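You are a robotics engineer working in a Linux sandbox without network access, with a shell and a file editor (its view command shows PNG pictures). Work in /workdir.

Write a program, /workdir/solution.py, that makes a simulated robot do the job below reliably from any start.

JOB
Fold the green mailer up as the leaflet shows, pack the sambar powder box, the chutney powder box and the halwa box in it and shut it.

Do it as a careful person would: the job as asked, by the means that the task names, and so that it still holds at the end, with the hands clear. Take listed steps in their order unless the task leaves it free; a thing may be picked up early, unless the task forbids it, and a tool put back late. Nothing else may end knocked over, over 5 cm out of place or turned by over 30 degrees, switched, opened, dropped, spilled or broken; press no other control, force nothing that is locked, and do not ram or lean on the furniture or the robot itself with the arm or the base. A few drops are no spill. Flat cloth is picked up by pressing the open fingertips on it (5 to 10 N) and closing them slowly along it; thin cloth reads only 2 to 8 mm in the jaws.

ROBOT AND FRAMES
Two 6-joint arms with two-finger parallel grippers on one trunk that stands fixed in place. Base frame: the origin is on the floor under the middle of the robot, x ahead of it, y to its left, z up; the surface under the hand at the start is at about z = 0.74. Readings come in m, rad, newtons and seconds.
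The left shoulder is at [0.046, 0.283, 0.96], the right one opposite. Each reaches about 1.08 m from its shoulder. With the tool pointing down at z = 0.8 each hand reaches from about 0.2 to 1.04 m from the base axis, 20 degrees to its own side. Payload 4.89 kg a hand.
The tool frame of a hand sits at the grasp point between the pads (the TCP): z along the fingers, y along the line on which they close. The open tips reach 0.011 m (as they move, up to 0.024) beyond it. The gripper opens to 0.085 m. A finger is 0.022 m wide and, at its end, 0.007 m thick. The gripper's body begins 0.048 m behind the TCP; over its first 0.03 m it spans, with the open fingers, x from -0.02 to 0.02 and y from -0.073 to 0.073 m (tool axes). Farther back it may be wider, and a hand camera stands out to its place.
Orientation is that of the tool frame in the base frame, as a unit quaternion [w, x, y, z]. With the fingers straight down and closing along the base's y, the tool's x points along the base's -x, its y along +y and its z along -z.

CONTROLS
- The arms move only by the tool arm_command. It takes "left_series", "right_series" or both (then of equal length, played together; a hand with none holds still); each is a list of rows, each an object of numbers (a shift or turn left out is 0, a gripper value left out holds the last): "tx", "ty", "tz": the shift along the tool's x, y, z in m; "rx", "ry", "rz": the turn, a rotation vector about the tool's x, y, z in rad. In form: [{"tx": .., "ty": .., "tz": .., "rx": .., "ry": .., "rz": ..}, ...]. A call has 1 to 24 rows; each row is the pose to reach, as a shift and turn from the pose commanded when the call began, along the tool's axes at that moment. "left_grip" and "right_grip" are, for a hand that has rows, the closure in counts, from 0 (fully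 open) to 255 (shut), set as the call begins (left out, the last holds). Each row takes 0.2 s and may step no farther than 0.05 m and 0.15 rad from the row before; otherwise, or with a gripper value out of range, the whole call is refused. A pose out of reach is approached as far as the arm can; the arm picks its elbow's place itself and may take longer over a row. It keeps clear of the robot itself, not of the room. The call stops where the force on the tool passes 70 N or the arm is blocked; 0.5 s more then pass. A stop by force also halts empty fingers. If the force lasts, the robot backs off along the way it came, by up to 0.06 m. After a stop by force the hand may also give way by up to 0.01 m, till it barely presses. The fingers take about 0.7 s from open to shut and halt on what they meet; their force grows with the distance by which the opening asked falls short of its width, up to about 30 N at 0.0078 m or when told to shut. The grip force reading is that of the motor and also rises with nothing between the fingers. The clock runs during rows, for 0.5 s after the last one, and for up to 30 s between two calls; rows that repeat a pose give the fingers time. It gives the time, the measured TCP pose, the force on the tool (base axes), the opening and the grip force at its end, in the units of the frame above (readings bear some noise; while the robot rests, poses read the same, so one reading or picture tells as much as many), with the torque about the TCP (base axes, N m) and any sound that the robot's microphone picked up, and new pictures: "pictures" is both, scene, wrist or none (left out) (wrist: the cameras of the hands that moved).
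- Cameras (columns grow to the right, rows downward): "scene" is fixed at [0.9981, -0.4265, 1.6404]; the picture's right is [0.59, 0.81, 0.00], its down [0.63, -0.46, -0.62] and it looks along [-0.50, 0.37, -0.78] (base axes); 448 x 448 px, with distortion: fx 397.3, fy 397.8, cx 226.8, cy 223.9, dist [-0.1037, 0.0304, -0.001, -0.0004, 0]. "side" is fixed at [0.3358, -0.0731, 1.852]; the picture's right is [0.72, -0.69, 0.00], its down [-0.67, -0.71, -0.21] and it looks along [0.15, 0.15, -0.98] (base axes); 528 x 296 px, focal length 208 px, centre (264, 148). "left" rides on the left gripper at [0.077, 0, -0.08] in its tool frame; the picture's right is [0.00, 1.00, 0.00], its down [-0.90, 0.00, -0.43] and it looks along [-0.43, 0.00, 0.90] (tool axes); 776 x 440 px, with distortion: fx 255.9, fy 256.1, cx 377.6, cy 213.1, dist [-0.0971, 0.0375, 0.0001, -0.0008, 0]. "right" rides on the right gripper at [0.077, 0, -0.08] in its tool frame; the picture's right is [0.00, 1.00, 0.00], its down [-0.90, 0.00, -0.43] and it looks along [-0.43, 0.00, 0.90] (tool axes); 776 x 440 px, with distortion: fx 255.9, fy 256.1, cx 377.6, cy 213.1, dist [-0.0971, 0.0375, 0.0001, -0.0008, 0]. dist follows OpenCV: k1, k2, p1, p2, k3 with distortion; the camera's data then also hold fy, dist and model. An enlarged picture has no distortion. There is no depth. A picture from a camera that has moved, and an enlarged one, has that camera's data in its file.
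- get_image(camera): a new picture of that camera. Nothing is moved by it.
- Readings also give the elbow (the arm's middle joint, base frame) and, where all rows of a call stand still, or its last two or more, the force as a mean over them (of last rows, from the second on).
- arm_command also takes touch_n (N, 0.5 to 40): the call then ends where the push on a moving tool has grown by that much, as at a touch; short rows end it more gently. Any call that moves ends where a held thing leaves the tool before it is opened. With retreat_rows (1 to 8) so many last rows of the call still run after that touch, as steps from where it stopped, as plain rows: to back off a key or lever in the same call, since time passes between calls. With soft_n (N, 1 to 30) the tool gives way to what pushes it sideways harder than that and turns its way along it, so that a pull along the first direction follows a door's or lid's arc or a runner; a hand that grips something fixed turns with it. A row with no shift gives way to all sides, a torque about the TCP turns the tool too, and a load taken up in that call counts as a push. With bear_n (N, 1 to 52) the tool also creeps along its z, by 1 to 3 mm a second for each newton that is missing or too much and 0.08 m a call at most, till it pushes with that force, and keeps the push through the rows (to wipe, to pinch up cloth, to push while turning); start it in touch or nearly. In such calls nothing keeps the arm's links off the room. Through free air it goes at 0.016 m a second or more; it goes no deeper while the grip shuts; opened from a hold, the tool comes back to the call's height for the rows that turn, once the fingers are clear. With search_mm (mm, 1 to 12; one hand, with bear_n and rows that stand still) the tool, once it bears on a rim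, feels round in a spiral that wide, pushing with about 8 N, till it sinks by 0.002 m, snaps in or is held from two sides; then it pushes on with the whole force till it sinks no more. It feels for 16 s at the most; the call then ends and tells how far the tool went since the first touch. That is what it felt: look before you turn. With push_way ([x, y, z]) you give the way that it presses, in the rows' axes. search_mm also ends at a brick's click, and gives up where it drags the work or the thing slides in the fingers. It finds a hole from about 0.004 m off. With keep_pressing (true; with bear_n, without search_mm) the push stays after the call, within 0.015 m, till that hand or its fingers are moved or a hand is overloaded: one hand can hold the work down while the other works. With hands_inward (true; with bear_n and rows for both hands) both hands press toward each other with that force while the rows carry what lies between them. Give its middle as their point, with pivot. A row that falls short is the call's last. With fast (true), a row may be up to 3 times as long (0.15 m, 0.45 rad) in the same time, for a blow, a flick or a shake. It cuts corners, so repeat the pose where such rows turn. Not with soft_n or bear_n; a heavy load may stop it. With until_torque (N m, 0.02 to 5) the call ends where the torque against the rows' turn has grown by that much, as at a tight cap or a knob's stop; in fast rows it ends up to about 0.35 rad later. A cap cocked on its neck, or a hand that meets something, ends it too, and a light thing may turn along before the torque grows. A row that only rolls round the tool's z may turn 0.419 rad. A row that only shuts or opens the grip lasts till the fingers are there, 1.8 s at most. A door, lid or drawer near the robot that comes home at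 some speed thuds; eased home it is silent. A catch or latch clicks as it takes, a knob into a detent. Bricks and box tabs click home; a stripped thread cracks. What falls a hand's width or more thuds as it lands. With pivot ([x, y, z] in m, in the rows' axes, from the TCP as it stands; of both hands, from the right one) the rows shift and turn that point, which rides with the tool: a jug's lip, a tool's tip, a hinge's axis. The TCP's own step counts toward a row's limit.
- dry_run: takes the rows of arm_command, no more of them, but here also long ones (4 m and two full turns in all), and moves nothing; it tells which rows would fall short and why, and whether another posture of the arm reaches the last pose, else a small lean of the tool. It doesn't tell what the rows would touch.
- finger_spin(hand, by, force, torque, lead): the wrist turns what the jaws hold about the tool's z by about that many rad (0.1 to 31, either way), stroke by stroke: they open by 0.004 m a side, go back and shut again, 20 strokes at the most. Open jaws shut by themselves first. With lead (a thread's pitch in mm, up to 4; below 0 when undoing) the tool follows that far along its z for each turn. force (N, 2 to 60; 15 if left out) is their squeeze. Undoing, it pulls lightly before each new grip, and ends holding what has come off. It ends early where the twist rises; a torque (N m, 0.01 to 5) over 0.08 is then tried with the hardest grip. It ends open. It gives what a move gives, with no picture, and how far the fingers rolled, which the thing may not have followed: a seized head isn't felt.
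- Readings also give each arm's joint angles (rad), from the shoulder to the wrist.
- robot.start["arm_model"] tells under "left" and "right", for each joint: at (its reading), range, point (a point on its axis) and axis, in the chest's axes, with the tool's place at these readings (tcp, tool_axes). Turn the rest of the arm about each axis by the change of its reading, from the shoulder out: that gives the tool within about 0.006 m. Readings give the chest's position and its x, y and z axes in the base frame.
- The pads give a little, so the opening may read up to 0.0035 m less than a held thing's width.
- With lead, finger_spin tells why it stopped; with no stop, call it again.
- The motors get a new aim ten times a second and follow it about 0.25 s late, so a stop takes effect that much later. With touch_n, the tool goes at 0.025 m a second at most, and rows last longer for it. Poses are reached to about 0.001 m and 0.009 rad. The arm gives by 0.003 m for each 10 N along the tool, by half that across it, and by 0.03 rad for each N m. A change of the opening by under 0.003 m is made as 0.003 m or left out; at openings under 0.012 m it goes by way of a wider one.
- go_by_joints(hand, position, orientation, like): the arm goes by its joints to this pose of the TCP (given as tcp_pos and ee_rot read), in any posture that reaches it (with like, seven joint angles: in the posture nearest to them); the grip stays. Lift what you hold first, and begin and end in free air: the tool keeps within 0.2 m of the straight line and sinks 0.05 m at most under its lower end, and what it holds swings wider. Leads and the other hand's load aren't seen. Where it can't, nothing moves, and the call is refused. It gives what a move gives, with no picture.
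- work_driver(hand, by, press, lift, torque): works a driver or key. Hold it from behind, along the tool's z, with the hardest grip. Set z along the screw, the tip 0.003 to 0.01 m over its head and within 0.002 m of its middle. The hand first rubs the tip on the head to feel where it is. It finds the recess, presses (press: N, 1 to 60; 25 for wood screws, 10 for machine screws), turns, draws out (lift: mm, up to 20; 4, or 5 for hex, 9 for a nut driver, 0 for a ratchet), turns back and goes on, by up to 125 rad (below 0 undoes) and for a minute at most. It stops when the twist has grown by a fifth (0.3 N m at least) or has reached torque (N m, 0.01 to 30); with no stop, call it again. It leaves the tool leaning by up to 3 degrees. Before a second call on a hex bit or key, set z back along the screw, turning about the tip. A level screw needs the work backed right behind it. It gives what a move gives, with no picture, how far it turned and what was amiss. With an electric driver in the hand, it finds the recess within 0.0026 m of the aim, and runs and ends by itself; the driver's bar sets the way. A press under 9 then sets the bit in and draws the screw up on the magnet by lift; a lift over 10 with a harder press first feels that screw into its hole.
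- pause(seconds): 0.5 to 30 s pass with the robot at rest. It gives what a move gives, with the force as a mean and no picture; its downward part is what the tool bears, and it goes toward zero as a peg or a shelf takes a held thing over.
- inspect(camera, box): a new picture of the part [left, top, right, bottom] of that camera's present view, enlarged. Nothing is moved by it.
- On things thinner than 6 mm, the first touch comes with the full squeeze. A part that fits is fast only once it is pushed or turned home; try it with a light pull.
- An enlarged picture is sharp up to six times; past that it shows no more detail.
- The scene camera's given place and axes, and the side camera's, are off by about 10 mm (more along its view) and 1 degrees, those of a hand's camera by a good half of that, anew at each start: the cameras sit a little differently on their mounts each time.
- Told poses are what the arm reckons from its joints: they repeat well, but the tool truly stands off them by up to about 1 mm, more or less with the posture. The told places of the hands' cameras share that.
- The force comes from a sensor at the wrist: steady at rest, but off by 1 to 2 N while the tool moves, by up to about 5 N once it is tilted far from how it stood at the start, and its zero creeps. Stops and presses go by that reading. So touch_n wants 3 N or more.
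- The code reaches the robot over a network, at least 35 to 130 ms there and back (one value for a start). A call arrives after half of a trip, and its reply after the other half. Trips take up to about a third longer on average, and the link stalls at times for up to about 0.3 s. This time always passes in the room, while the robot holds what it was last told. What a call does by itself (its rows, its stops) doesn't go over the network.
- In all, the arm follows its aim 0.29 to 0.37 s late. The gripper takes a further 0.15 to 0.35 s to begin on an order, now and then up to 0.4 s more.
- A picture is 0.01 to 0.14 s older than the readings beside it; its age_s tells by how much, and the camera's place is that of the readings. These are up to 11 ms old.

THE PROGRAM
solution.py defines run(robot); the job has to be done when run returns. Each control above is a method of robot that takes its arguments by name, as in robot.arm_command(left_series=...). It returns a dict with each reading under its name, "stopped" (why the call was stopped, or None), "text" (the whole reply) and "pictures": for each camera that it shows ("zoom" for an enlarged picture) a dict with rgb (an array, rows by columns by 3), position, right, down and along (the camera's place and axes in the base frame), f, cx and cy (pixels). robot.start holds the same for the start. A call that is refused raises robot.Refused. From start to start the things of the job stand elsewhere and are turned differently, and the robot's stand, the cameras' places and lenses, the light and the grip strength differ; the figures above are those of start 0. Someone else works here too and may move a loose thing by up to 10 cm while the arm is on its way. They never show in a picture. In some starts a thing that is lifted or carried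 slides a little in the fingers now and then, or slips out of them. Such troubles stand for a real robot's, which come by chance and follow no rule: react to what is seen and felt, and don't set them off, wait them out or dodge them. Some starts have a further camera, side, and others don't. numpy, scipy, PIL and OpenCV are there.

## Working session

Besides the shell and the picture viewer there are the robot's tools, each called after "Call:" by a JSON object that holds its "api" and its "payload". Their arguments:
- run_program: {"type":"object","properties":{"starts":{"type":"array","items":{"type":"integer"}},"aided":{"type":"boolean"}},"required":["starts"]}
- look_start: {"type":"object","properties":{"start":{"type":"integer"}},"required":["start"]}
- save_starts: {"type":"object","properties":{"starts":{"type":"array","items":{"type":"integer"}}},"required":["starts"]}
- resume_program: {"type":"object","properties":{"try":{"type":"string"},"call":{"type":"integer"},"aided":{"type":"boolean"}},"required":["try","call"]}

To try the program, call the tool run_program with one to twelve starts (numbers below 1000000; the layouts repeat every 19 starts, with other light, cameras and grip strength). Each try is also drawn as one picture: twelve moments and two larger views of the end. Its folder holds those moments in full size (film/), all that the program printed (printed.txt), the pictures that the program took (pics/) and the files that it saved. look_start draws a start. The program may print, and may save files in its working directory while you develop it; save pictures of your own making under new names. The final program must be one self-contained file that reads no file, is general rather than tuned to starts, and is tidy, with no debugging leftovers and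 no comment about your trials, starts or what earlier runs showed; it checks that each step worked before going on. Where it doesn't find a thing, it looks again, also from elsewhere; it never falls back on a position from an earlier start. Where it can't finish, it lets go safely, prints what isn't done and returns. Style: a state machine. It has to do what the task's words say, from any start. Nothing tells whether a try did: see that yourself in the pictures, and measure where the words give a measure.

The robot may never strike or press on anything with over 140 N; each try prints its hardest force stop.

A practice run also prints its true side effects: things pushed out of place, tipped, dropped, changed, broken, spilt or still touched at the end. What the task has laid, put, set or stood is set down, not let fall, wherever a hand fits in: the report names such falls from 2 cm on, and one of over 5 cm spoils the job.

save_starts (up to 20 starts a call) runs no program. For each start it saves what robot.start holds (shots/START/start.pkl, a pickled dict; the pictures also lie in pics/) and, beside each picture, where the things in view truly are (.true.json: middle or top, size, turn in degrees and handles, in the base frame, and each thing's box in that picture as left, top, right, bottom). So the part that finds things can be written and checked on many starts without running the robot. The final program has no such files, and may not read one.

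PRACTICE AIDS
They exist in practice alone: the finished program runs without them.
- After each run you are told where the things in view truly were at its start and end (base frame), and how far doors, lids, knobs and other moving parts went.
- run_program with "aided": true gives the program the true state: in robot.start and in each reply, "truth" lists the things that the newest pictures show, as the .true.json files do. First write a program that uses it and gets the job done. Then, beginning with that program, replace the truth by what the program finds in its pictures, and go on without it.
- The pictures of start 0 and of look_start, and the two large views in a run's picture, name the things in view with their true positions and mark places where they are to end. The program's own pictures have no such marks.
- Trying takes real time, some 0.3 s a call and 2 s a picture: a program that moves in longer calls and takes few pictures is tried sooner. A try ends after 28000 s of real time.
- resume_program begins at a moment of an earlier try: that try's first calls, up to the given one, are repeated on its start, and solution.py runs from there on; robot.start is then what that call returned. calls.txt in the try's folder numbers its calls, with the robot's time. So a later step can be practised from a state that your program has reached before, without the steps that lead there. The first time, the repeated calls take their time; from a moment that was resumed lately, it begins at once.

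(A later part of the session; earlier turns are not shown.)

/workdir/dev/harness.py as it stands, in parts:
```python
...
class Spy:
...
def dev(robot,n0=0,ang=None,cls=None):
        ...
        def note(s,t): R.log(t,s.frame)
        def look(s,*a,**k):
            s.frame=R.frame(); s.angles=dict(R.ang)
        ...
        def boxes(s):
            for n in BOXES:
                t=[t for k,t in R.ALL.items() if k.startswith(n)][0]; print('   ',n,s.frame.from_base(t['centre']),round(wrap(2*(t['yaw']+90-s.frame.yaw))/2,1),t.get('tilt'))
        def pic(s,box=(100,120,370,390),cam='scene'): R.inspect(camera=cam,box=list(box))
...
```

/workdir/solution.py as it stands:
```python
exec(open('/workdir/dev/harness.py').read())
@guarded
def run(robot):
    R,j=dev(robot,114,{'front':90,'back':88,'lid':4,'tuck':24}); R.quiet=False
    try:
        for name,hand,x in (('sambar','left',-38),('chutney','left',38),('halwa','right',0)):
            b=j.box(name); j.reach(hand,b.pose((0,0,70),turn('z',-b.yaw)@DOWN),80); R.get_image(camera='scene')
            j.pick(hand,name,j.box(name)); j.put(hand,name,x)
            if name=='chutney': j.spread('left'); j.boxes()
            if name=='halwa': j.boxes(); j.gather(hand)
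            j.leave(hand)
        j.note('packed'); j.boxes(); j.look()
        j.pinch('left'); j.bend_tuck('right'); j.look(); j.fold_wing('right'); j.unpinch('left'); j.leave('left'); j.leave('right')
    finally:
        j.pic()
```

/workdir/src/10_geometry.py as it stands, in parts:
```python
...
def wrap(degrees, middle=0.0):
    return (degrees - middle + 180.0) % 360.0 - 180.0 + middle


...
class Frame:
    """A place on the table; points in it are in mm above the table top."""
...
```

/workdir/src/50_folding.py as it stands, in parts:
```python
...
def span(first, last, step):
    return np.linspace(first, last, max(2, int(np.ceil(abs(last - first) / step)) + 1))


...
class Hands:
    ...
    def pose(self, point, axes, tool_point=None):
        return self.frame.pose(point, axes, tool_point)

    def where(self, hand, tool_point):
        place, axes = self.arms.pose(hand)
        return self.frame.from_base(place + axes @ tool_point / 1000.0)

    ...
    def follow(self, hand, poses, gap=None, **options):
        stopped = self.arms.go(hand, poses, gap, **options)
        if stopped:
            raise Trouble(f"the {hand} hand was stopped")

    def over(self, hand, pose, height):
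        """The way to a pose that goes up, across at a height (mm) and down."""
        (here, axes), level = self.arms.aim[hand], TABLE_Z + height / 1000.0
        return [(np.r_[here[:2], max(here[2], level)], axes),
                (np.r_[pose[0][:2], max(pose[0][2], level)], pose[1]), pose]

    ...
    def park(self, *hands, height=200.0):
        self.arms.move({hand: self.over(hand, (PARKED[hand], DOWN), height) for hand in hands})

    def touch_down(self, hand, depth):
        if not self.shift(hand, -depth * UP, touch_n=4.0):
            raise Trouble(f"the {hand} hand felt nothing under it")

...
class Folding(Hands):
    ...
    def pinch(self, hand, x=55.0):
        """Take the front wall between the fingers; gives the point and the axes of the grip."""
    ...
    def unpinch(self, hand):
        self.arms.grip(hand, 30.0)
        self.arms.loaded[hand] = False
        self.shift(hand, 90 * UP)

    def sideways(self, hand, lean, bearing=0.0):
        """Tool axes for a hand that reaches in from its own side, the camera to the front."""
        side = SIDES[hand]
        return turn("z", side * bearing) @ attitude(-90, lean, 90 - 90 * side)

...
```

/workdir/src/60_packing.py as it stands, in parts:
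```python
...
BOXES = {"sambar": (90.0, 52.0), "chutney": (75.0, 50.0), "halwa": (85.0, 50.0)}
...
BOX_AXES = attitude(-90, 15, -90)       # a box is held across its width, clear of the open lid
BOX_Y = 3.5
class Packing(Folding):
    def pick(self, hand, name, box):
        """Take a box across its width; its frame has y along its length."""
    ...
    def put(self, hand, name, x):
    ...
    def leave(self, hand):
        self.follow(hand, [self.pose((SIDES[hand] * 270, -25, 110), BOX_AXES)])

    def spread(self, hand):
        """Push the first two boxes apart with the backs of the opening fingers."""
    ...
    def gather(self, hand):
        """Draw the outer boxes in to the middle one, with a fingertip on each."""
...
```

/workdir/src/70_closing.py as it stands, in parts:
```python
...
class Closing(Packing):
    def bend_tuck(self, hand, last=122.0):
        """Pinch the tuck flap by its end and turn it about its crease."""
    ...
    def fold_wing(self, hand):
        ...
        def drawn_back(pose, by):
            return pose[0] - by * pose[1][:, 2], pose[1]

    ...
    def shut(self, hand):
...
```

```bash
cd /workdir && cat src/60_packing.py src/70_closing.py dev/harness.py dev/t2.py dev/mk.sh dev/out.sh dev/show.py
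```

```text
# ---------------------------------------------------------------- packing

BOXES = {"sambar": (90.0, 52.0), "chutney": (75.0, 50.0), "halwa": (85.0, 50.0)}
BOX_HEIGHT = 20.0
BOX_AXES = attitude(-90, 15, -90)       # a box is held across its width, clear of the open lid
BOX_Y = 3.5


class Packing(Folding):
    def pick(self, hand, name, box):
        """Take a box across its width; its frame has y along its length."""
        width = BOXES[name][1]
        box = Frame(box.x, box.y, wrap(2 * box.yaw, 2 * (ROLL_MIDDLE[hand] - 90)) / 2)

        def at(z):
            return box.pose((0, 0, z), BOX_AXES, tip(width))

        self.follow(hand, self.over(hand, at(40), 110.0) + [at(20), at(8)], width + 24)
        self.follow(hand, [at(8)] * 3, width - 6)
        self.note(f"gripped {self.arms.gap(hand):.1f}")
        self.arms.carrying = True
        self.follow(hand, [at(25)])

    def put(self, hand, name, x):
        width = BOXES[name][1]

        def at(y, z):
            return self.pose((x, y, z), BOX_AXES, tip(width))

        lane = self.pose((SIDES[hand] * 270, -14, 92), BOX_AXES, tip(width))
        self.follow(hand, self.over(hand, lane, 70.0) + [at(-14, 92), at(-2, 76), at(BOX_Y, 50), at(BOX_Y, 20)])
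        self.touch_down(hand, 14.0)
        self.note(f"down {self.where(hand, tip(width))}")
        self.arms.carrying = False
        self.arms.grip(hand, width + 5)
        self.follow(hand, [at(BOX_Y, 30), at(-25, 95)])

    def leave(self, hand):
        self.follow(hand, [self.pose((SIDES[hand] * 270, -25, 110), BOX_AXES)])

    def spread(self, hand):
        """Push the first two boxes apart with the backs of the opening fingers."""
        def at(y, z, gap):
            return self.pose((0, y, z), BOX_AXES, tip(gap))

        self.follow(hand, [at(-25, 95, 0), at(BOX_Y, 40, 0), at(BOX_Y, 12, 0)], 0.0)
        for gap in (20, 38, 55):
            self.follow(hand, [at(BOX_Y, 12, gap)], gap)
        self.follow(hand, [at(BOX_Y, 12, 55)], 48.0)
        self.follow(hand, [at(BOX_Y, 35, 48), at(-25, 95, 48)])

    def gather(self, hand):
        """Draw the outer boxes in to the middle one, with a fingertip on each."""
        def at(y, z, gap):
            return self.pose((0, y, z), BOX_AXES, tip(gap, PAD_HALF_WIDTH))

        self.follow(hand, [at(-25, 95, OPEN), at(BOX_Y, 50, OPEN), at(BOX_Y, 29, OPEN)], OPEN)
        self.touch_down(hand, 10.0)
        level = self.where(hand, tip(OPEN, PAD_HALF_WIDTH))[2]
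        self.arms.loaded[hand] = True
        for gap in (OPEN, 76, 68, 60, 54):
            self.follow(hand, [at(BOX_Y, level - 2.5, gap)], gap)
            self.note(f"gather {level:.1f}")
        self.arms.loaded[hand] = False
        self.follow(hand, [at(BOX_Y, 45, 54), at(-25, 95, 54)])
# ---------------------------------------------------------------- closing

STRADDLE_GAP = 46.0


class Closing(Packing):
    def bend_tuck(self, hand, last=122.0):
        """Pinch the tuck flap by its end and turn it about its crease."""
        side = SIDES[hand]

        def at(angle, x=76.0):
            point, panel = on_panel({**self.angles, "tuck": angle}, "tuck", side * x, TUCK_Y + 27, CARD / 2)
            along = unit(-side * panel[:, 0] - 0.15 * panel[:, 1])
            camera = unit(panel[:, 1] - (panel[:, 1] @ along) * along)
            return self.pose(point, np.column_stack([camera, np.cross(along, camera), along]))

        first = self.angles["tuck"]
        self.follow(hand, [at(first, 230), at(first, 120), at(first)], 50.0)
        self.follow(hand, [at(first)] * 3, 0.0)
        self.arms.loaded[hand] = True
        self.note(f"tuck pinched {self.arms.gap(hand):.1f}")
        self.follow(hand, [at(angle) for angle in span(first, last, 6.5)])
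        self.arms.rest(DWELL)
        self.note("tuck over")
        self.follow(hand, [at(angle) for angle in span(last, 72, 6.5)])
        self.arms.loaded[hand] = False
        self.follow(hand, [at(72)] * 2 + [at(72, 120), at(72, 200)], 36.0)
        self.note("tuck free")

    def fold_wing(self, hand):
        side, name = SIDES[hand], f"{hand} wing"
        axes = self.sideways(hand, 80, -10)

        def behind(angle):
            point, panel = on_panel({**self.angles, name: angle}, name, side * (WING_X + 42), 190.0)
            overshoot = np.interp(angle, (0, 60, 100, 150), (0, 4, 0, 10))
            return self.pose(point + overshoot * panel[:, 2], axes, leading_corner(axes, panel[:, 2]))

        def drawn_back(pose, by):
            return pose[0] - by * pose[1][:, 2], pose[1]

        poses = [behind(angle) for angle in span(-30, 160, 10)]
        self.follow(hand, [drawn_back(poses[0], 0.07)] + poses, 0.0)
        self.arms.rest(DWELL)
        self.note("wing over")
        self.follow(hand, [behind(angle) for angle in span(140, 80, 20)] + [drawn_back(behind(80), 0.12)])
        self.note("wing free")

    def straddle(self, lid, tuck, camera, forward=0.0):
        """The pose with one fingertip on the lid and the other on the tuck flap."""
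        angles = {**self.angles, "lid": lid - self.angles["back"], "tuck": tuck}
        front = on_panel(angles, "tuck", 0.0, TUCK_Y + 38)[0]
        corner, panel = on_panel(angles, "lid", 0.0, TUCK_Y)
        along, across = (front - corner) @ panel[:, 1], (front - corner) @ panel[:, 2]
        rear = corner + (along - np.sqrt(STRADDLE_GAP ** 2 - across ** 2)) * panel[:, 1]
        line = unit(front - rear)
        axes = turn("x", np.degrees(np.arctan2(-line[2], -line[1]))) @ attitude(camera)
        return self.pose((front + rear) / 2 + forward * panel[:, 1], axes, tip(STRADDLE_GAP))

    def shut(self, hand):
        camera = 90 - 90 * SIDES[hand]
        lid, tuck = self.angles["back"] + self.angles["lid"], self.angles["tuck"]
        first = self.straddle(lid, tuck - 8, camera)
        self.follow(hand, self.over(hand, (first[0] - 0.05 * first[1][:, 2], first[1]), 270.0) + [first], STRADDLE_GAP)
        self.arms.loaded[hand] = True
        self.note("astride")
        for last in (110, 130, 146, 152, 158):
            self.follow(hand, [self.straddle(a, np.interp(a, (92, 112, 135, 152, 160), (tuck, 92, 108, 108, 103)), camera)
                               for a in span(lid, last, 4)])
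            lid = last
            self.note(f"lid {last}")
        self.follow(hand, [self.straddle(158, 104, camera, forward) for forward in (6, 12, 17)])
        self.note("slid")
        for last in (170, 183):
            self.follow(hand, [self.straddle(a, 104, camera, 17) for a in span(lid, last, 3)])
            lid = last
            self.note(f"lid {last}")
        self.arms.rest(DWELL)
        self.note("dwelt")
        self.arms.loaded[hand] = False
        self.follow(hand, [self.straddle(a, 104, camera, 17) for a in span(180, 150, 5)])
        self.note("eased")
        self.shift(hand, 90 * UP)
        self.arms.rest(4.0)
        self.note("left")
import glob, pickle, time, json, os
for _f in sorted(glob.glob('/workdir/src/*.py')): exec(compile(open(_f).read(),_f,'exec'))
np.set_printoptions(precision=1,suppress=True,linewidth=220)
TN={'front wall':'front','back wall':'back','lid':'lid','tuck flap':'tuck'}
TC={'front':(0,-91.8),'back':(0,92),'lid':(0,182.3),'tuck':(0,269.1)}
for _s,_k in SIDES.items():
    for a,b,c in (('front ear','front ear',(132,-90.8)),('back ear','back ear',(132,90.7)),('lid wing','wing',(120.5,183.3)),('outer wall','outer',(140,0)),('wall top','top',(174.9,0)),('inner wall','inner',(209.2,0))):
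        TN[f'{_s} {a}']=f'{_s} {b}'; TC[f'{_s} {b}']=(_k*c[0],c[1])
def short(n): return ''.join(w[0] for w in n.split()).upper() if ' ' in n else n
class Spy:
    """counts calls, keeps the truth"""
    def __init__(s,robot,n0=0):
        s.r=robot; s.start=robot.start; s.Refused=robot.Refused; s.n=n0; s.T={}; s.ALL={}; s.ang={}; s.take(robot.start); s.t0=time.time(); s.quiet=True; s.terse=n0>=110
    def take(s,r):
        s.last=r
        if r.get('truth'):
            s.T={t['name']:t for t in r['truth']}
            s.ALL.update(s.T)
            s.fresh={TN[t['name'][13:]]:t['now'] for t in r['truth'] if 'now' in t}
            s.ang.update(s.fresh)
    def __getattr__(s,k):
        f=getattr(s.r,k)
        def g(**kw):
            r=f(**kw); s.n+=1; s.take(r)
            if r.get('stopped') and 'touch_n' not in kw and not ('left the tool' in r['stopped'] and s.quiet): print('  !! call',s.n,r['stopped'][:260])
            for h in HANDS:
                q=r.get(h+'_joint angles')
                if q and h+'_series' in kw and (abs(q[6])>2.95 or q[3]<0.25 or q[3]>2.75 or q[4]<-1.05 or q[4]>4.65 or abs(q[5]-1.57)>1.3): print('  jj call',s.n,h,q)
            for l in r.get('text','').split('\n'):
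                if 'short' in l or 'sound' in l or 'click' in l or 'thud' in l or 'heard' in l: print('  ~~ call',s.n,l[:200])
            return r
        return g
    def frame(s):
        m=s.T['green mailer']; A=[(0,0)]; B=[m['centre'][:2]]
        for n,t in s.T.items():
            if 'now' not in t: continue
            k=TN[n[13:]]; ch=[]; c=k
            while c!='base': ch.append(c); c=PANELS[c][0]
            if all(c in s.fresh for c in ch):
                A.append(on_panel(s.fresh,k,*TC[k],1.5)[0][:2]/1000); B.append(t['centre'][:2])
        A=np.array(A);B=np.array(B)
        if len(A)<3: return Frame(*m['centre'][:2],m['yaw'])
        a=A-A.mean(0);b=B-B.mean(0)
        th=np.degrees(np.arctan2((a[:,0]*b[:,1]-a[:,1]*b[:,0]).sum(),(a*b).sum()))
        return Frame(*(B.mean(0)-turn('z',th)[:2,:2]@A.mean(0)),th)
    def log(s,tag='',fr=None,keys=None):
        if not s.T or 'green mailer' not in s.T: print(f'[{s.n}]',tag); return
        f=s.frame(); fr=fr or f; r=s.last
        F=' '.join(f"{h[0].upper()}{fr.axes.T@np.array(r[h+'_contact_force'])}" for h in HANDS if h+'_contact_force' in r)
        an=' '.join(f'{short(k)}={v:.0f}' for k,v in sorted(s.fresh.items()) if abs(v)>=1.6 and not (k.split()[-1] in ('outer','top','inner') and keys is None and s.terse) and not ('ear' in k and (86<v<92 or -11<v<0)) and (keys is None or any(q in k for q in keys)))
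        m=s.T['green mailer']
        print(f'[{s.n}] {tag} | {F} | d{fr.from_base(f.origin)[:2]} {wrap(f.yaw-fr.yaw):.1f} t{m["tilt"]} | {an}')
def dev(robot,n0=0,ang=None,cls=None):
    R=Spy(robot,n0); R.ang={**(ang or {}),**R.ang}
    class Dev(cls or globals().get('Closing') or Packing):
        def note(s,t): R.log(t,s.frame)
        def look(s,*a,**k):
            s.frame=R.frame(); s.angles=dict(R.ang)
        def box(s,n):
            t=[t for k,t in R.ALL.items() if k.startswith(n)][0]; return Frame(*t['centre'][:2],t['yaw']+90)
        def boxes(s):
            for n in BOXES:
                t=[t for k,t in R.ALL.items() if k.startswith(n)][0]; print('   ',n,s.frame.from_base(t['centre']),round(wrap(2*(t['yaw']+90-s.frame.yaw))/2,1),t.get('tilt'))
        def pic(s,box=(100,120,370,390),cam='scene'): R.inspect(camera=cam,box=list(box))
    class DevArms(Arms):
        def move(s,ways,*a,**k):
            r=super().move(ways,*a,**k)
            for h in ways:
                p,ax=s.pose(h); e=np.linalg.norm(p-s.aim[h][0])*1000; f=np.linalg.norm(s.force(h)); er=np.degrees(Rotation.from_matrix(ax.T@s.aim[h][1]).magnitude())
                if e>3+f/1.5 or er>2+f/8: print(f'  SHORT call {R.n} {h} {e:.0f} mm {er:.0f} deg',R.last[h+'_joint angles'])
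            return r
    j=Dev(DevArms(R)); j.look(); return R,j
def guarded(f):
    def run(robot):
        try: f(robot)
        except Trouble as e:
            import traceback; print('TROUBLE',e,[f'{x.name}:{x.lineno}' for x in traceback.extract_tb(e.__traceback__)][2:])
    return run
@guarded
def run(robot):
    R,j=dev(robot,114,{'front':90,'back':88,'lid':4,'tuck':24}); R.quiet=False
    try:
        for name,hand,x in (('sambar','left',-38),('chutney','left',38),('halwa','right',0)):
            b=j.box(name); j.reach(hand,b.pose((0,0,70),turn('z',-b.yaw)@DOWN),80); R.get_image(camera='scene')
            j.pick(hand,name,j.box(name)); j.put(hand,name,x)
            if name=='chutney': j.spread('left'); j.boxes()
            if name=='halwa': j.boxes(); j.gather(hand)
            j.leave(hand)
        j.note('packed'); j.boxes(); j.look()
        j.pinch('left'); j.bend_tuck('right'); j.look(); j.fold_wing('right'); j.unpinch('left'); j.leave('left'); j.leave('right')
    finally:
        j.pic()
#!/bin/bash
cat > /workdir/solution.py <<EOT
exec(open('/workdir/dev/harness.py').read())
$(cat /workdir/dev/$1.py)
EOT
#!/bin/bash
d=$(ls -d /workdir/runs/* | tail -1); echo $d; cut -c1-${2:-230} $d/printed.txt | head -${1:-100}
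import sys,glob,os
from PIL import Image
run=sorted(glob.glob('/workdir/runs/*'))[-1] if len(sys.argv)<2 or sys.argv[1]=='-' else glob.glob(f'/workdir/runs/{sys.argv[1]}*')[0]
pat=sys.argv[2] if len(sys.argv)>2 else 'zoom'
fs=[f for f in sorted(glob.glob(run+'/pics/*.png')) if any(p in os.path.basename(f) for p in pat.split(',')) and not os.path.basename(f).startswith('000')]
if len(sys.argv)>3: fs=eval('fs['+sys.argv[3]+']')
H=int(os.environ.get('H',380))
ims=[Image.open(f) for f in fs]; ims=[i.resize((i.width*H//i.height,H)) for i in ims]
W=1560; x=y=0; pos=[]
for i in ims:
    if x+i.width>W: x=0;y+=H
    pos.append((x,y)); x+=i.width
m=Image.new('RGB',(W if y else x,y+H))
for i,p in zip(ims,pos): m.paste(i,p)
m.save('/tmp/a.png'); print([os.path.basename(f)[:-4] for f in fs])
```

```bash
cd /workdir && cat src/00_head.py src/10_geometry.py src/20_arms.py; cat dev/cam.py
```

```text
import cv2
import numpy as np
from scipy.optimize import least_squares
from scipy.spatial.transform import Rotation
# ---------------------------------------------------------------- geometry

HANDS = ("left", "right")
DOWN = np.diag([-1.0, 1.0, -1.0])       # fingers down, camera towards the robot
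TABLE_Z = 0.74
OPEN = 85.0                             # mm between the pads
PAD_HALF_WIDTH = 11.0
PAD_THICKNESS = 7.5


def sin(degrees):
    return np.sin(np.radians(degrees))


def cos(degrees):
    return np.cos(np.radians(degrees))


def wrap(degrees, middle=0.0):
    return (degrees - middle + 180.0) % 360.0 - 180.0 + middle


def turn(axis, degrees):
    """Rotation matrix about 'x', 'y', 'z' or a unit vector."""
    if isinstance(axis, str):
        axis = np.eye(3)["xyz".index(axis)]
    return Rotation.from_rotvec(np.radians(degrees) * np.asarray(axis, float)).as_matrix()


def attitude(camera=-90.0, lean=0.0, towards=0.0):
    """Tool axes: the camera stands at one bearing, the hand leans towards another."""
    return turn((-sin(towards), cos(towards), 0.0), lean) @ turn("z", camera + 180.0) @ DOWN


def tip_reach(gap):
    """How far the fingertips stand beyond the TCP at this opening, in mm."""
    return np.sqrt(57.5 ** 2 - (gap / 2 - 5.7) ** 2) - 33.2


def tip(gap=0.0, x=0.0, y=0.0):
    """A point of the tool, level with the fingertips, in mm."""
    return np.array([x, y, tip_reach(gap)])


def tip_depth(axes, direction, gap=0.0):
    """How far the outline of the fingertips stands out from their middle along a direction."""
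    local = axes.T @ direction
    return PAD_HALF_WIDTH * abs(local[0]) + (gap / 2 + PAD_THICKNESS) * abs(local[1])


class Frame:
    """A place on the table; points in it are in mm above the table top."""

    def __init__(self, x, y, yaw):
        self.x, self.y, self.yaw = float(x), float(y), float(yaw)
        self.origin = np.array([x, y, TABLE_Z])
        self.axes = turn("z", yaw)

    def to_base(self, points):
        return self.origin + np.asarray(points, float) @ self.axes.T / 1000.0

    def from_base(self, points):
        return (np.asarray(points, float) - self.origin) @ self.axes * 1000.0

    def pose(self, point, axes, tool_point=None):
        """The TCP pose that puts a point of the tool (default: the shut tips) at a point."""
        tool_point = tip() if tool_point is None else tool_point
        return self.to_base(np.asarray(point, float) - axes @ tool_point), self.axes @ axes


# ---------------------------------------------------------------- the mailer

CARD = 3.0
HALF_LENGTH, HALF_WIDTH, HEIGHT = 108.3, 60.4, 63.0
EAR_X, WING_X = 104.8, 97.0
LID_Y, TUCK_Y, END_Y = 123.4, 241.0, 297.5
TOP_X, INNER_X, END_X = 171.4, 178.1, 237.5
SIDES = {"left": -1, "right": 1}


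def mirrored(half):
    return half + [(-x, y) for x, y in reversed(half)]


def make_panels():
    """name: (parent, point on the crease, axis of folding, outline), as the blank lies flat."""
    notch = [(10.5 * cos(a), -LID_Y + 10.5 * sin(a)) for a in (75, 50, 25, 0)]
    corner = [(72 + 20 * cos(a), END_Y - 20 + 20 * sin(a)) for a in (0, 22, 45, 68, 90)]
    ear = [(EAR_X, 63), (156, 63), (159.5, 68), (159.5, 105), (135, 118.5), (EAR_X, 121)]
    wing = [(WING_X, 126), (105, 127.5), (115, 132), (123, 137.5), (135, 151), (144, 164),
            (150, 176), (150, 215), (WING_X, 234)]
    panels = {
        "base": (None, None, None,
                 mirrored([(HALF_LENGTH, -HALF_WIDTH), (HALF_LENGTH, HALF_WIDTH)])),
        "front": ("base", (0, -HALF_WIDTH), (-1, 0),
                  mirrored(notch + [(EAR_X, -LID_Y), (EAR_X, -HALF_WIDTH)])),
        "back": ("base", (0, HALF_WIDTH), (1, 0), mirrored([(EAR_X, HALF_WIDTH), (EAR_X, LID_Y)])),
        "lid": ("back", (0, LID_Y), (1, 0), mirrored([(WING_X, LID_Y), (WING_X, TUCK_Y)])),
        "tuck": ("lid", (0, TUCK_Y), (1, 0), mirrored([(92, TUCK_Y)] + corner)),
    }
    for side, s in SIDES.items():
        def add(name, parent, x, outline):
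            panels[f"{side} {name}"] = (parent, (s * x, 0), (0, -s), [(s * u, v) for u, v in outline])

        def strip(x0, y0, x1, y1):
            return [(x0, -y0), (x1, -y1), (x1, y1), (x0, y0)]

        add("front ear", "front", EAR_X, [(u, -v) for u, v in ear])
        add("back ear", "back", EAR_X, ear)
        add("wing", "lid", WING_X, wing)
        add("outer", "base", HALF_LENGTH, strip(HALF_LENGTH, 61.7, TOP_X, 61.7))
        add("top", f"{side} outer", TOP_X, strip(TOP_X, 57.4, INNER_X, 57.4))
        add("inner", f"{side} top", INNER_X, strip(INNER_X, 57.4, END_X, 54.5))
    return panels


PANELS = make_panels()


def place_panels(angles):
    """name: (rotation, shift) that carries each panel from flat to the given crease angles."""
    placed = {"base": (np.eye(3), np.zeros(3))}
    for name, (parent, point, axis, _) in PANELS.items():
        if parent:
            outer_turn, outer_shift = placed[parent]
            point = np.array([*point, CARD / 2])
            own = turn((*axis, 0.0), angles.get(name, 0.0))
            placed[name] = (outer_turn @ own, outer_turn @ (point - own @ point) + outer_shift)
    return placed


def on_panel(angles, name, x, y, z=0.0):
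    """Where a point of the flat blank (z = 0: its outer face) lies, and the panel's axes."""
    axes, shift = place_panels(angles)[name]
    return axes @ (x, y, z) + shift, axes
# ---------------------------------------------------------------- the arms

ROLL_MIDDLE = {"left": -30.0, "right": 30.0}     # middle of each wrist's travel, degrees
FREE_FORCE = 2.5                                 # N; under it a hand counts as touching nothing


class Trouble(Exception):
    """A step cannot go on."""


def split_attitude(hand, axes):
    """(lean vector, roll about the upright) of a tool, in radians."""
    pivot = np.cross((0.0, 0.0, -1.0), axes[:, 2])
    size = np.linalg.norm(pivot)
    lean = pivot * np.arctan2(size, -axes[2, 2]) / max(size, 1e-12)
    flat = Rotation.from_rotvec(-lean).as_matrix() @ axes @ DOWN
    roll = wrap(np.degrees(np.arctan2(flat[1, 0], flat[0, 0])), ROLL_MIDDLE[hand])
    return np.array([lean[0], lean[1], np.radians(roll)])


def join_attitude(parts):
    lean = Rotation.from_rotvec([parts[0], parts[1], 0.0]).as_matrix()
    return lean @ turn("z", np.degrees(parts[2])) @ DOWN


class Arms:
    """Both arms: poses go in, rows go out, and the pose last commanded is kept."""

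    def __init__(self, robot):
        self.robot = robot
        self.reading = robot.start
        self.aim = {hand: self.pose(hand) for hand in HANDS}
        self.loaded = dict.fromkeys(HANDS, False)
        self.carrying = False
        self.clicks = 0

    def pose(self, hand):
        w, x, y, z = self.reading[f"{hand}_ee_rot"]
        return np.array(self.reading[f"{hand}_tcp_pos"]), Rotation.from_quat([x, y, z, w]).as_matrix()

    def force(self, hand):
        return np.array(self.reading[f"{hand}_contact_force"])

    def gap(self, hand):
        return self.reading[f"{hand}_finger_gap"] * 1000.0

    def take(self, reading):
        self.reading = reading
        self.clicks += sum(line.count("click") for line in reading["text"].splitlines() if line.startswith("heard"))

    def rest(self, seconds=0.5):
        self.take(self.robot.pause(seconds=seconds))

    def rows(self, hand, poses, step):
        """The way through the poses, cut into steps that one row may take."""
        rows, (p0, r0) = [], self.aim[hand]
        for p1, r1 in poses:
            a0, a1 = split_attitude(hand, r0), split_attitude(hand, r1)
            swing = np.hypot(np.linalg.norm((a1 - a0)[:2]), a1[2] - a0[2])
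            count = max(1, int(np.ceil(max(np.linalg.norm(p1 - p0) / step, swing / 0.12))))
            for share in np.arange(1, count + 1) / count:
                rows.append((p0 + (p1 - p0) * share, join_attitude(a0 + (a1 - a0) * share)))
            p0, r0 = p1, r1
        return rows

    def move(self, ways, gaps=None, step=0.045, **options):
        """Take each hand through its poses; gives the reason of a stop, or None."""
        for hand in ways:
            if np.linalg.norm(self.force(hand)) < FREE_FORCE and not self.loaded[hand]:
                self.aim[hand] = self.pose(hand)
        plans = {hand: self.rows(hand, poses, step) for hand, poses in ways.items()}
        length = max(map(len, plans.values()))
        plans = {hand: rows + rows[-1:] * (length - len(rows)) for hand, rows in plans.items()}
        for first in range(0, length, 24):
            part = {hand: rows[first:first + 24] for hand, rows in plans.items()}
            call = dict(options)
            for hand, rows in part.items():
                call[f"{hand}_series"] = [self.row(hand, pose) for pose in rows]
                if gaps and hand in gaps and first == 0:
                    call[f"{hand}_grip"] = grip_counts(gaps[hand])
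            self.take(self.robot.arm_command(**call))
            stopped = self.reading["stopped"]
            self.aim.update({hand: rows[-1] for hand, rows in part.items()})
            if stopped:
                self.aim = {hand: self.pose(hand) for hand in HANDS}
            if stopped and "left the tool" in stopped and not self.carrying:
                rest = {hand: self.remaining(hand, rows, first) for hand, rows in plans.items()}
                return self.move(rest, None, step, **options)
            if stopped:
                return stopped
        return None

    def remaining(self, hand, rows, first):
        """The rows that lie beyond the one at which the hand stands."""
        place, axes = self.aim[hand]
        away = [np.linalg.norm(p - place) + 0.05 * np.linalg.norm(r - axes) for p, r in rows[first:first + 24]]
        return rows[min(first + int(np.argmin(away)) + 1, len(rows) - 1):]

    def row(self, hand, pose):
        place, axes = self.aim[hand]
        numbers = np.r_[axes.T @ (pose[0] - place), Rotation.from_matrix(axes.T @ pose[1]).as_rotvec()]
        return dict(zip(("tx", "ty", "tz", "rx", "ry", "rz"), map(float, numbers)))

    def go(self, hand, poses, gap=None, **options):
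        return self.move({hand: poses}, None if gap is None else {hand: gap}, **options)

    def shift(self, hand, vector, **options):
        place, axes = self.aim[hand]
        return self.go(hand, [(place + vector, axes)], **options)

    def grip(self, hand, gap):
        self.go(hand, [self.aim[hand]], gap)


def grip_counts(gap):
    return int(np.clip(round(255 * (1 - gap / OPEN)), 0, 255))
import numpy as np, json, cv2
from PIL import Image
def load(path):
    path=path.replace('.png','')
    c=json.load(open(path+'.json')); c['rgb']=np.array(Image.open(path+'.png').convert('RGB'))
    for k in ('position','right','down','along','dist'):
        if k in c: c[k]=np.array(c[k],float)
    return c
def project(c,P):
    d=np.asarray(P,float)-c['position']
    z=d@c['along']; z=np.where(z>1e-3,z,np.nan)
    x=d@c['right']/z; y=d@c['down']/z
    if 'dist' in c:
        k1,k2,p1,p2,k3=c['dist']; r2=x*x+y*y
        g=1+k1*r2+k2*r2*r2+k3*r2**3
        x,y=x*g+2*p1*x*y+p2*(r2+2*x*x),y*g+p1*(r2+2*y*y)+2*p2*x*y
    return np.stack([c['f']*x+c['cx'],c.get('fy',c['f'])*y+c['cy']],-1)
def rectify(c,P):
    uv=np.nan_to_num(project(c,P),nan=-10).astype(np.float32)
    return cv2.remap(c['rgb'],uv[...,0]-0.5,uv[...,1]-0.5,cv2.INTER_LINEAR)
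```

View /workdir/start0/pics/000_scene.png

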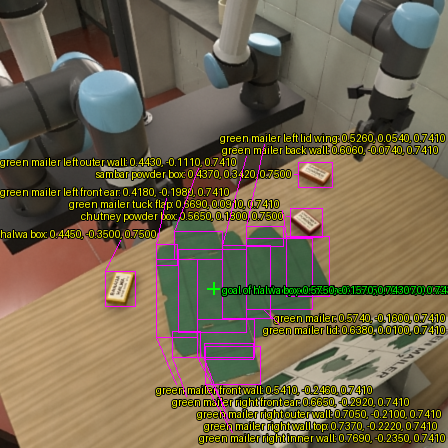

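```bash
cd /workdir && rm -f solution.py && python - <<'E'
import re
s=open('src/60_packing.py').read()
old=s[s.index('    def pick('):s.index('    def put(')]
new='''    def pick(self, hand, name, box):
        """Take a box across its width; its frame has y along its length."""
        width = BOXES[name][1]

        def at(z):
            return box.pose((0, 0, z), BOX_AXES, tip(width))

        for _ in range(5):
            box = Frame(box.x, box.y, wrap(2 * box.yaw, 2 * (ROLL_MIDDLE[hand] - 90)) / 2)
            self.follow(hand, self.over(hand, at(45), 110.0) + [at(34)], width + 24)
            touched = self.arms.go(hand, [at(8)], touch_n=5.0)
            seen = self.box(name)
            if not touched and np.linalg.norm(seen.origin - box.origin) < 0.005:
                break
            box = seen
            self.note("box has moved")
        self.follow(hand, [at(8)] * 3, width - 6)
        self.note(f"gripped {self.arms.gap(hand):.1f}")
        self.arms.carrying = True
        self.follow(hand, [at(25)])

'''
s=s.replace(old,new); open('src/60_packing.py','w').write(s)
open('dev/t2.py','w').write('''@guarded
def run(robot):
    R,j=dev(robot,114,{'front':90,'back':88,'lid':4,'tuck':24}); R.quiet=False
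    try:
        for name,hand,x in (('sambar','left',-38),('chutney','left',38),('halwa','right',0)):
            j.pick(hand,name,j.box(name)); j.put(hand,name,x)
            if name=='chutney': j.spread('left'); j.boxes()
            if name=='halwa': j.boxes(); j.gather(hand)
            if name!='sambar': j.leave(hand)
            else: j.leave(hand)
        j.note('packed'); j.boxes(); j.look(); j.pic()
        j.pinch('left'); j.bend_tuck('right'); j.look(); j.fold_wing('right'); j.unpinch('left'); j.leave('left'); j.leave('right')
    finally:
        j.pic()
''')
E
dev/mk.sh t2
```

```text
(no output)
```

Call:
{"api": "resume_program", "payload": {"try": "runs/032_start9", "call": 114, "aided": true}}

```text
start 9: the program ran to its end; ended at 424 s after 62 calls; force stops 0; side effects: none; picture: runs/035_start9/film.png
truly, at the start (base frame, m): green mailer middle [0.572, 0.027, 0.741], turned -99.0 degrees; sambar powder box middle [0.634, 0.425, 0.75], turned 13.0 degrees; green mailer inside top [0.576, 0.027, 0.743], turned -99.0 degrees; chutney powder box middle [0.406, 0.319, 0.75], turned -33.0 degrees; halwa box middle [0.499, -0.309, 0.75], turned -58.0 degrees; green mailer right outer wall middle [0.55, -0.111, 0.741], turned to -0.0 degrees (shut 90.0, open 0.0); green mailer left inner wall middle [0.605, 0.234, 0.741], turned to 0.0 degrees (shut 90.0, open 0.0); green mailer right wall top middle [0.545, -0.145, 0.741], turned to 0.0 degrees (shut 90.0, open 0.0); green mailer right inner wall middle [0.539, -0.179, 0.741], turned to 0.0 degrees (shut 90.0, open 0.0); green mailer right front ear middle [0.462, -0.089, 0.741], turned to -0.0 degrees (shut 90.0, open 0.0); green mailer right back ear middle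 [0.641, -0.117, 0.741], turned to 0.0 degrees (shut 90.0, open 0.0); green mailer left wall top middle [0.6, 0.2, 0.741], turned to 0.0 degrees (shut 90.0, open 0.0); green mailer front wall middle [0.482, 0.042, 0.741], turned to 0.0 degrees (shut 90.0, open 0.0); green mailer back wall middle [0.663, 0.013, 0.741], turned to -0.0 degrees (shut 90.0, open 0.0); green mailer left outer wall middle [0.594, 0.165, 0.741], turned to -0.0 degrees (shut 90.0, open 0.0); green mailer left front ear middle [0.503, 0.172, 0.741], turned to -0.0 degrees (shut 90.0, open 0.0)
truly, at the end (base frame, m): green mailer middle [0.47, 0.002, 0.741], turned -90.0 degrees; sambar powder box middle [0.473, 0.071, 0.753], turned 0.0 degrees; green mailer inside top [0.474, 0.002, 0.743], turned -90.0 degrees; chutney powder box middle [0.473, -0.065, 0.753], turned -1.0 degrees; halwa box middle [0.475, 0.003, 0.753], turned 0.0 degrees; green mailer left lid wing middle [0.53, 0.122, 0.864], turned to 0.3 degrees (shut 90.0, open 0.0); green mailer left wall top middle [0.471, 0.107, 0.805], turned to 83.8 degrees (shut 90.0, open 0.0); green mailer right wall top middle [0.47, -0.103, 0.805], turned to 78.8 degrees (shut 90.0, open 0.0); green mailer right lid wing middle [0.506, -0.093, 0.864], turned to 95.9 degrees (shut 90.0, open 0.0); green mailer left outer wall middle [0.471, 0.11, 0.773], turned to 89.6 degrees (shut 90.0, open 0.0); green mailer right outer wall middle [0.47, -0.107, 0.773], turned to 89.7 degrees (shut 90.0, open 0.0); green mailer left front ear middle [0.437, 0.107, 0.772], turned to 89.5 degrees (shut 90.0, open 0.0); green mailer left inner wall middle [0.471, 0.103, 0.774], turned to 95.5 degrees (shut 90.0, open 0.0); green mailer right inner wall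 middle [0.47, -0.1, 0.775], turned to 100.4 degrees (shut 90.0, open 0.0); green mailer left back ear middle [0.505, 0.107, 0.772], turned to 89.5 degrees (shut 90.0, open 0.0); green mailer lid middle [0.53, 0.002, 0.863], turned to 2.5 degrees (shut 90.0, open 0.0)
truly, parts that move: green mailer right outer wall turns from 90 (shut) to 0 (open) degrees: -0 at the start, -0 to 89.7 on the way, 89.7 at the end; green mailer left inner wall turns from 90 (shut) to 0 (open) degrees: 0 at the start, 0 to 95.5 on the way, 95.5 at the end; green mailer right wall top turns from 90 (shut) to 0 (open) degrees: 0 at the start, 0 to 79 on the way, 78.8 at the end; green mailer right inner wall turns from 90 (shut) to 0 (open) degrees: 0 at the start, 0 to 100.4 on the way, 100.4 at the end; green mailer right front ear turns from 90 (shut) to 0 (open) degrees: -0 at the start, -0 to -0 on the way, -0 at the end; green mailer right back ear turns from 90 (shut) to 0 (open) degrees: 0 at the start, 0 to 0 on the way, 0 at the end; green mailer left wall top turns from 90 (shut) to 0 (open) degrees: 0 at the start, 0 to 83.8 on the way, 83.8 at the end; green mailer front wall turns from 90 (shut) to 0 (open) degrees: 0 at the start, 0 to 89.9 on the way, 89.8 at the end
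.1  10. ] -57.7 0
[143] gripped 50.0 | L[-1.1 -1.2 -1.1] R[-0.6 -0.   1.6] | d[ 0. -0.] 0.0 t0 | lid=3 tuck=24
[146] down [-0.4  4.1 10.9] | L[-0.6 -0.6 -0.5] R[-1.   0.4  0.6] | d[ 0.1 -0. ] 0.1 t0 | back=90 front=90 lid=3
    sambar [-69.9   2.2  13. ] 0.3 0
    chutney [67.1  2.9 13. ] -0.7 0
    halwa [-0.9  4.6 13. ] 0.3 0
[151] gather 21.8 | L[-0.7 -0.6 -0.7] R[-0.7 -2.9  7.7] | d[ 0.1 -0. ] 0.1 t0 | back=90 front=90 lid=3
[152] gather 21.8 | L[-0.4 -0.8 -0.3] R[-0.7 -2.3  8. ] | d[ 0.1 -0. ] 0.1 t0 | back=90 front=90 lid=3
[153] gather 21.8 | L[-0.4 -0.8 -0.3] R[-1.   0.2  4.6] | d[ 0.1 -0. ] 0.1 t0 | back=90 front=90 lid=3
[154] gather 21.8 | L[-0.5 -0.8 -0.3] R[-1.8  0.7  3.8] | d[ 0.1 -0. ] 0.1 t0 | back=90 front=90 lid=3
[155] gather 21.8 | L[-0.3 -0.7 -0.4] R[-0.8  0.2  0.4] | d[ 0.1 -0. ] 0.1 t0 | back=90 front=90 lid=3
[157] packed | L[-0.8 -0.6 -0.3] R[-1.4 -0.   0.4] | d[-0.  0.] 0.0 t0 | lid=3 tuck=24
    sambar [-68.9   2.2  13. ] 0.3 0
    chutney [67.1  2.9 13. ] -0.7 0
    halwa [-0.9  4.6 13. ] 0.3 0
[161] pinched 2.8 | L[-0.2  0.1  0.5] R[-1.4 -0.4  0.4] | d[-0.4  0.1] 0.0 t0 | back=90 front=90 lid=3
  jj call 162 right [-0.12, 0.335, 0.0, 2.304, 2.285, 0.147, 0.745]
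  jj call 163 right [-0.119, 0.34, 0.0, 2.309, 2.29, 0.136, 0.74]
[163] tuck pinched 2.8 | L[-0.4  0.1  0.3] R[-1.1  1.5 -0.4] | d[-0.4  0.3] 0.0 t0 | back=90 front=90 lid=4 tuck=24
  jj call 164 right [-0.122, 0.965, 0.0, 2.032, 4.768, 0.028, 1.487]
  ~~ call 164 right hand out of reach, approached as far as the arm can: row 15 (row 15: joint 4 at its end (1 is at the shoulder); short by 0.004 m and 0.122 rad)
  SHORT call 164 right 10 mm 19 deg [-0.122, 0.965, 0.0, 2.032, 4.768, 0.028, 1.487]
[165] tuck over | L[-3.8  1.9 -0.2] R[4.9 0.  3.8] | d[-2.2  1.3] 0.7 t0 | back=89 front=90 lid=5 tuck=103
  jj call 166 right [-0.113, 0.506, 0.0, 2.398, 3.044, 0.099, 0.714]
  SHORT call 166 right 12 mm 18 deg [-0.113, 0.506, 0.0, 2.398, 3.044, 0.099, 0.714]
  SHORT call 167 right 15 mm 18 deg [-0.424, 0.243, 0.0, 2.231, 1.302, 0.307, -0.609]
[167] tuck free | L[ 0.4 -0.5  0.1] R[-1.   1.  -0.4] | d[ 0.2 -0. ] 0.1 t0 | back=89 front=90 lid=4
  jj call 168 right [-0.077, 0.806, 0.0, 2.377, 3.684, 0.202, 0.518]
  jj call 169 right [-0.059, 0.82, 0.0, 2.316, 3.709, 0.211, 0.592]
[170] wing over | L[0.6 1.1 0.4] R[-0.8  0.3 -0.5] | d[-0.9  0.7] 0.4 t0 | front=90 RW=162 tuck=54
[171] wing free | L[ 0.5 -0.4  0.1] R[-1.3  0.9 -0.8] | d[ 0.1 -0.1] 0.0 t0 | back=89 front=90 lid=2 RW=96
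```

```bash
cd /workdir && dev/out.sh; H=600 python dev/show.py
```

```text
/workdir/runs/035_start9
[116] box has moved | L[-1.3 -1.  -0.2] R[-1.2 -0.   0.4] | d[0. 0.] 0.0 t0 | lid=3 tuck=24
[119] gripped 52.2 | L[-1.2 -0.8 -0.5] R[-1.4  0.2  0.3] | d[0. 0.] 0.0 t0 | lid=3 tuck=24
[122] down [-38.2   3.2  11.3] | L[-1.  -0.7 -0.5] R[-1.  -0.1  0.3] | d[ 0.1 -0. ] 0.1 t0 | back=90 front=90 lid=3
[128] gripped 50.0 | L[-0.5 -0.6 -0.8] R[-1.   0.4  0.5] | d[ 0.1 -0. ] 0.1 t0 | back=90 front=90 lid=3
[131] down [37.9  3.5 10.9] | L[-0.8 -0.5  0.3] R[-0.8 -0.   0.3] | d[ 0.2 -0. ] 0.1 t0 | back=90 front=90 lid=3
    sambar [-67.9   2.2  13. ] 1.3 0
    chutney [65.1  2.9 13. ] -0.7 0
    halwa [311.   30.1  10. ] -57.7 0
[143] gripped 50.0 | L[-1.1 -1.2 -1.1] R[-0.6 -0.   1.6] | d[ 0. -0.] 0.0 t0 | lid=3 tuck=24
[146] down [-0.4  4.1 10.9] | L[-0.6 -0.6 -0.5] R[-1.   0.4  0.6] | d[ 0.1 -0. ] 0.1 t0 | back=90 front=90 lid=3
    sambar [-69.9   2.2  13. ] 0.3 0
    chutney [67.1  2.9 13. ] -0.7 0
    halwa [-0.9  4.6 13. ] 0.3 0
[151] gather 21.8 | L[-0.7 -0.6 -0.7] R[-0.7 -2.9  7.7] | d[ 0.1 -0. ] 0.1 t0 | back=90 front=90 lid=3
[152] gather 21.8 | L[-0.4 -0.8 -0.3] R[-0.7 -2.3  8. ] | d[ 0.1 -0. ] 0.1 t0 | back=90 front=90 lid=3
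[153] gather 21.8 | L[-0.4 -0.8 -0.3] R[-1.   0.2  4.6] | d[ 0.1 -0. ] 0.1 t0 | back=90 front=90 lid=3
[154] gather 21.8 | L[-0.5 -0.8 -0.3] R[-1.8  0.7  3.8] | d[ 0.1 -0. ] 0.1 t0 | back=90 front=90 lid=3
[155] gather 21.8 | L[-0.3 -0.7 -0.4] R[-0.8  0.2  0.4] | d[ 0.1 -0. ] 0.1 t0 | back=90 front=90 lid=3
[157] packed | L[-0.8 -0.6 -0.3] R[-1.4 -0.   0.4] | d[-0.  0.] 0.0 t0 | lid=3 tuck=24
    sambar [-68.9   2.2  13. ] 0.3 0
    chutney [67.1  2.9 13. ] -0.7 0
    halwa [-0.9  4.6 13. ] 0.3 0
[161] pinched 2.8 | L[-0.2  0.1  0.5] R[-1.4 -0.4  0.4] | d[-0.4  0.1] 0.0 t0 | back=90 front=90 lid=3
  jj call 162 right [-0.12, 0.335, 0.0, 2.304, 2.285, 0.147, 0.745]
  jj call 163 right [-0.119, 0.34, 0.0, 2.309, 2.29, 0.136, 0.74]
[163] tuck pinched 2.8 | L[-0.4  0.1  0.3] R[-1.1  1.5 -0.4] | d[-0.4  0.3] 0.0 t0 | back=90 front=90 lid=4 tuck=24
  jj call 164 right [-0.122, 0.965, 0.0, 2.032, 4.768, 0.028, 1.487]
  ~~ call 164 right hand out of reach, approached as far as the arm can: row 15 (row 15: joint 4 at its end (1 is at the shoulder); short by 0.004 m and 0.122 rad)
  SHORT call 164 right 10 mm 19 deg [-0.122, 0.965, 0.0, 2.032, 4.768, 0.028, 1.487]
[165] tuck over | L[-3.8  1.9 -0.2] R[4.9 0.  3.8] | d[-2.2  1.3] 0.7 t0 | back=89 front=90 lid=5 tuck=103
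  jj call 166 right [-0.113, 0.506, 0.0, 2.398, 3.044, 0.099, 0.714]
  SHORT call 166 right 12 mm 18 deg [-0.113, 0.506, 0.0, 2.398, 3.044, 0.099, 0.714]
  SHORT call 167 right 15 mm 18 deg [-0.424, 0.243, 0.0, 2.231, 1.302, 0.307, -0.609]
[167] tuck free | L[ 0.4 -0.5  0.1] R[-1.   1.  -0.4] | d[ 0.2 -0. ] 0.1 t0 | back=89 front=90 lid=4
  jj call 168 right [-0.077, 0.806, 0.0, 2.377, 3.684, 0.202, 0.518]
  jj call 169 right [-0.059, 0.82, 0.0, 2.316, 3.709, 0.211, 0.592]
[170] wing over | L[0.6 1.1 0.4] R[-0.8  0.3 -0.5] | d[-0.9  0.7] 0.4 t0 | front=90 RW=162 tuck=54
[171] wing free | L[ 0.5 -0.4  0.1] R[-1.3  0.9 -0.8] | d[ 0.1 -0.1] 0.0 t0 | back=89 front=90 lid=2 RW=96
['200_zoom', '221_zoom']
```

View /tmp/a.png

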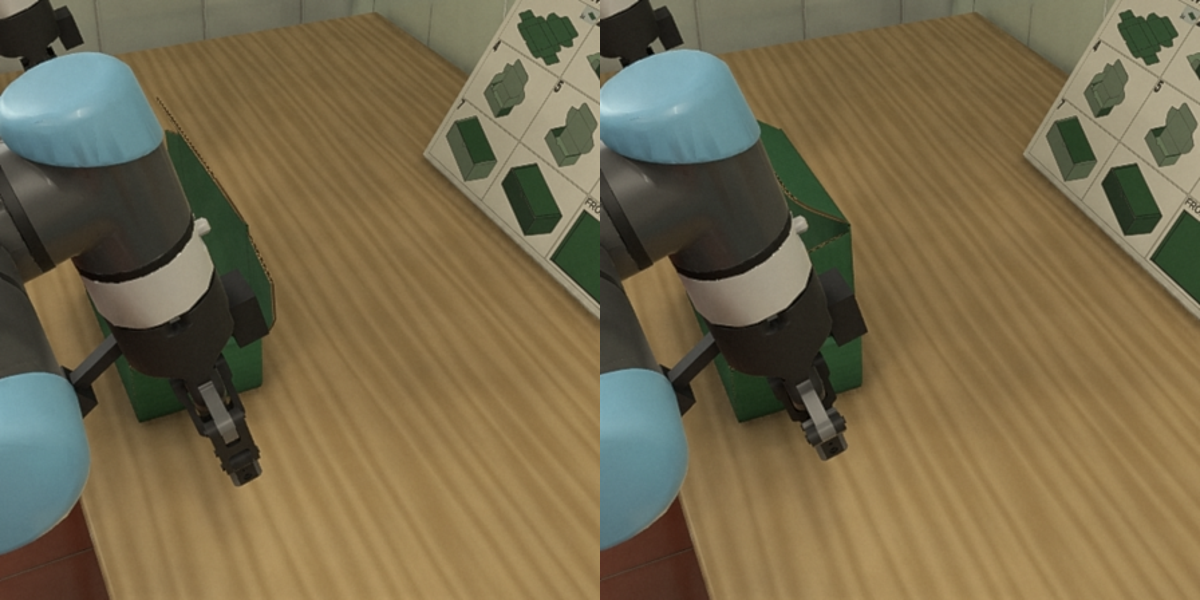

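```bash
cd /workdir && tail -8 runs/035_start9/calls.txt | cut -c1-150; rm -f solution.py && python - <<'E'
s=open('src/60_packing.py').read()
old=s[s.index('    def gather('):]
new='''    def gather(self, hand):
        """Slide the outer boxes in towards the middle one, with the fingertips on their tops."""
        def at(x, y, z):
            return self.pose((x, y, z), BOX_AXES, tip(0, PAD_HALF_WIDTH))

        for side in (-1, 1):
            self.follow(hand, [at(side * 20, -25, 95), at(side * 56, BOX_Y, 55), at(side * 60, BOX_Y, 30)], 0.0)
            self.touch_down(hand, 12.0)
            level = self.where(hand, tip(0, PAD_HALF_WIDTH))[2] - 1.5
            self.arms.loaded[hand] = True
            self.follow(hand, [at(side * x, BOX_Y, level) for x in (60, 56, 52, 48, 45, 45)])
            self.note(f"gather {level:.1f}")
            self.arms.loaded[hand] = False
            self.follow(hand, [at(side * 45, BOX_Y, 50)])
        self.follow(hand, [at(20, -25, 95)])
'''
s=s.replace(old,new); open('src/60_packing.py','w').write(s)
s=open('src/70_closing.py').read()
s=s.replace("self.sideways(hand, 80, -10)","self.sideways(hand, 58, -10)").replace("side * (WING_X + 42), 190.0)","side * (WING_X + 40), 174.0)").replace("span(-30, 160, 10)]\n        self.follow(hand, [drawn_back(poses[0], 0.07)] + poses, 0.0)","span(-40, 158, 10)]\n        self.follow(hand, self.over(hand, drawn_back(poses[0], 0.08), 150.0) + poses, 0.0)")
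open('src/70_closing.py','w').write(s)
open('dev/t2.py','w').write('''@guarded
def run(robot):
    R,j=dev(robot,175,{'front':90,'back':89,'lid':2,'tuck':54}); R.quiet=False
    try:
        j.gather('right'); j.boxes(); j.leave('right'); j.look()
        j.pinch('right'); j.fold_wing('left'); j.unpinch('right'); j.leave('right'); j.park('right'); j.look(); j.pic(); print(j.angles)
        j.shut('left')
    finally:
        j.pic()
''')
E
dev/mk.sh t2
```

```text
169 406.0 s arm_command
170 412.6 s pause
171 414.8 s arm_command
172 416.1 s arm_command
173 417.4 s arm_command
174 421.1 s arm_command
175 424.2 s arm_command
176 424.3 s inspect
```

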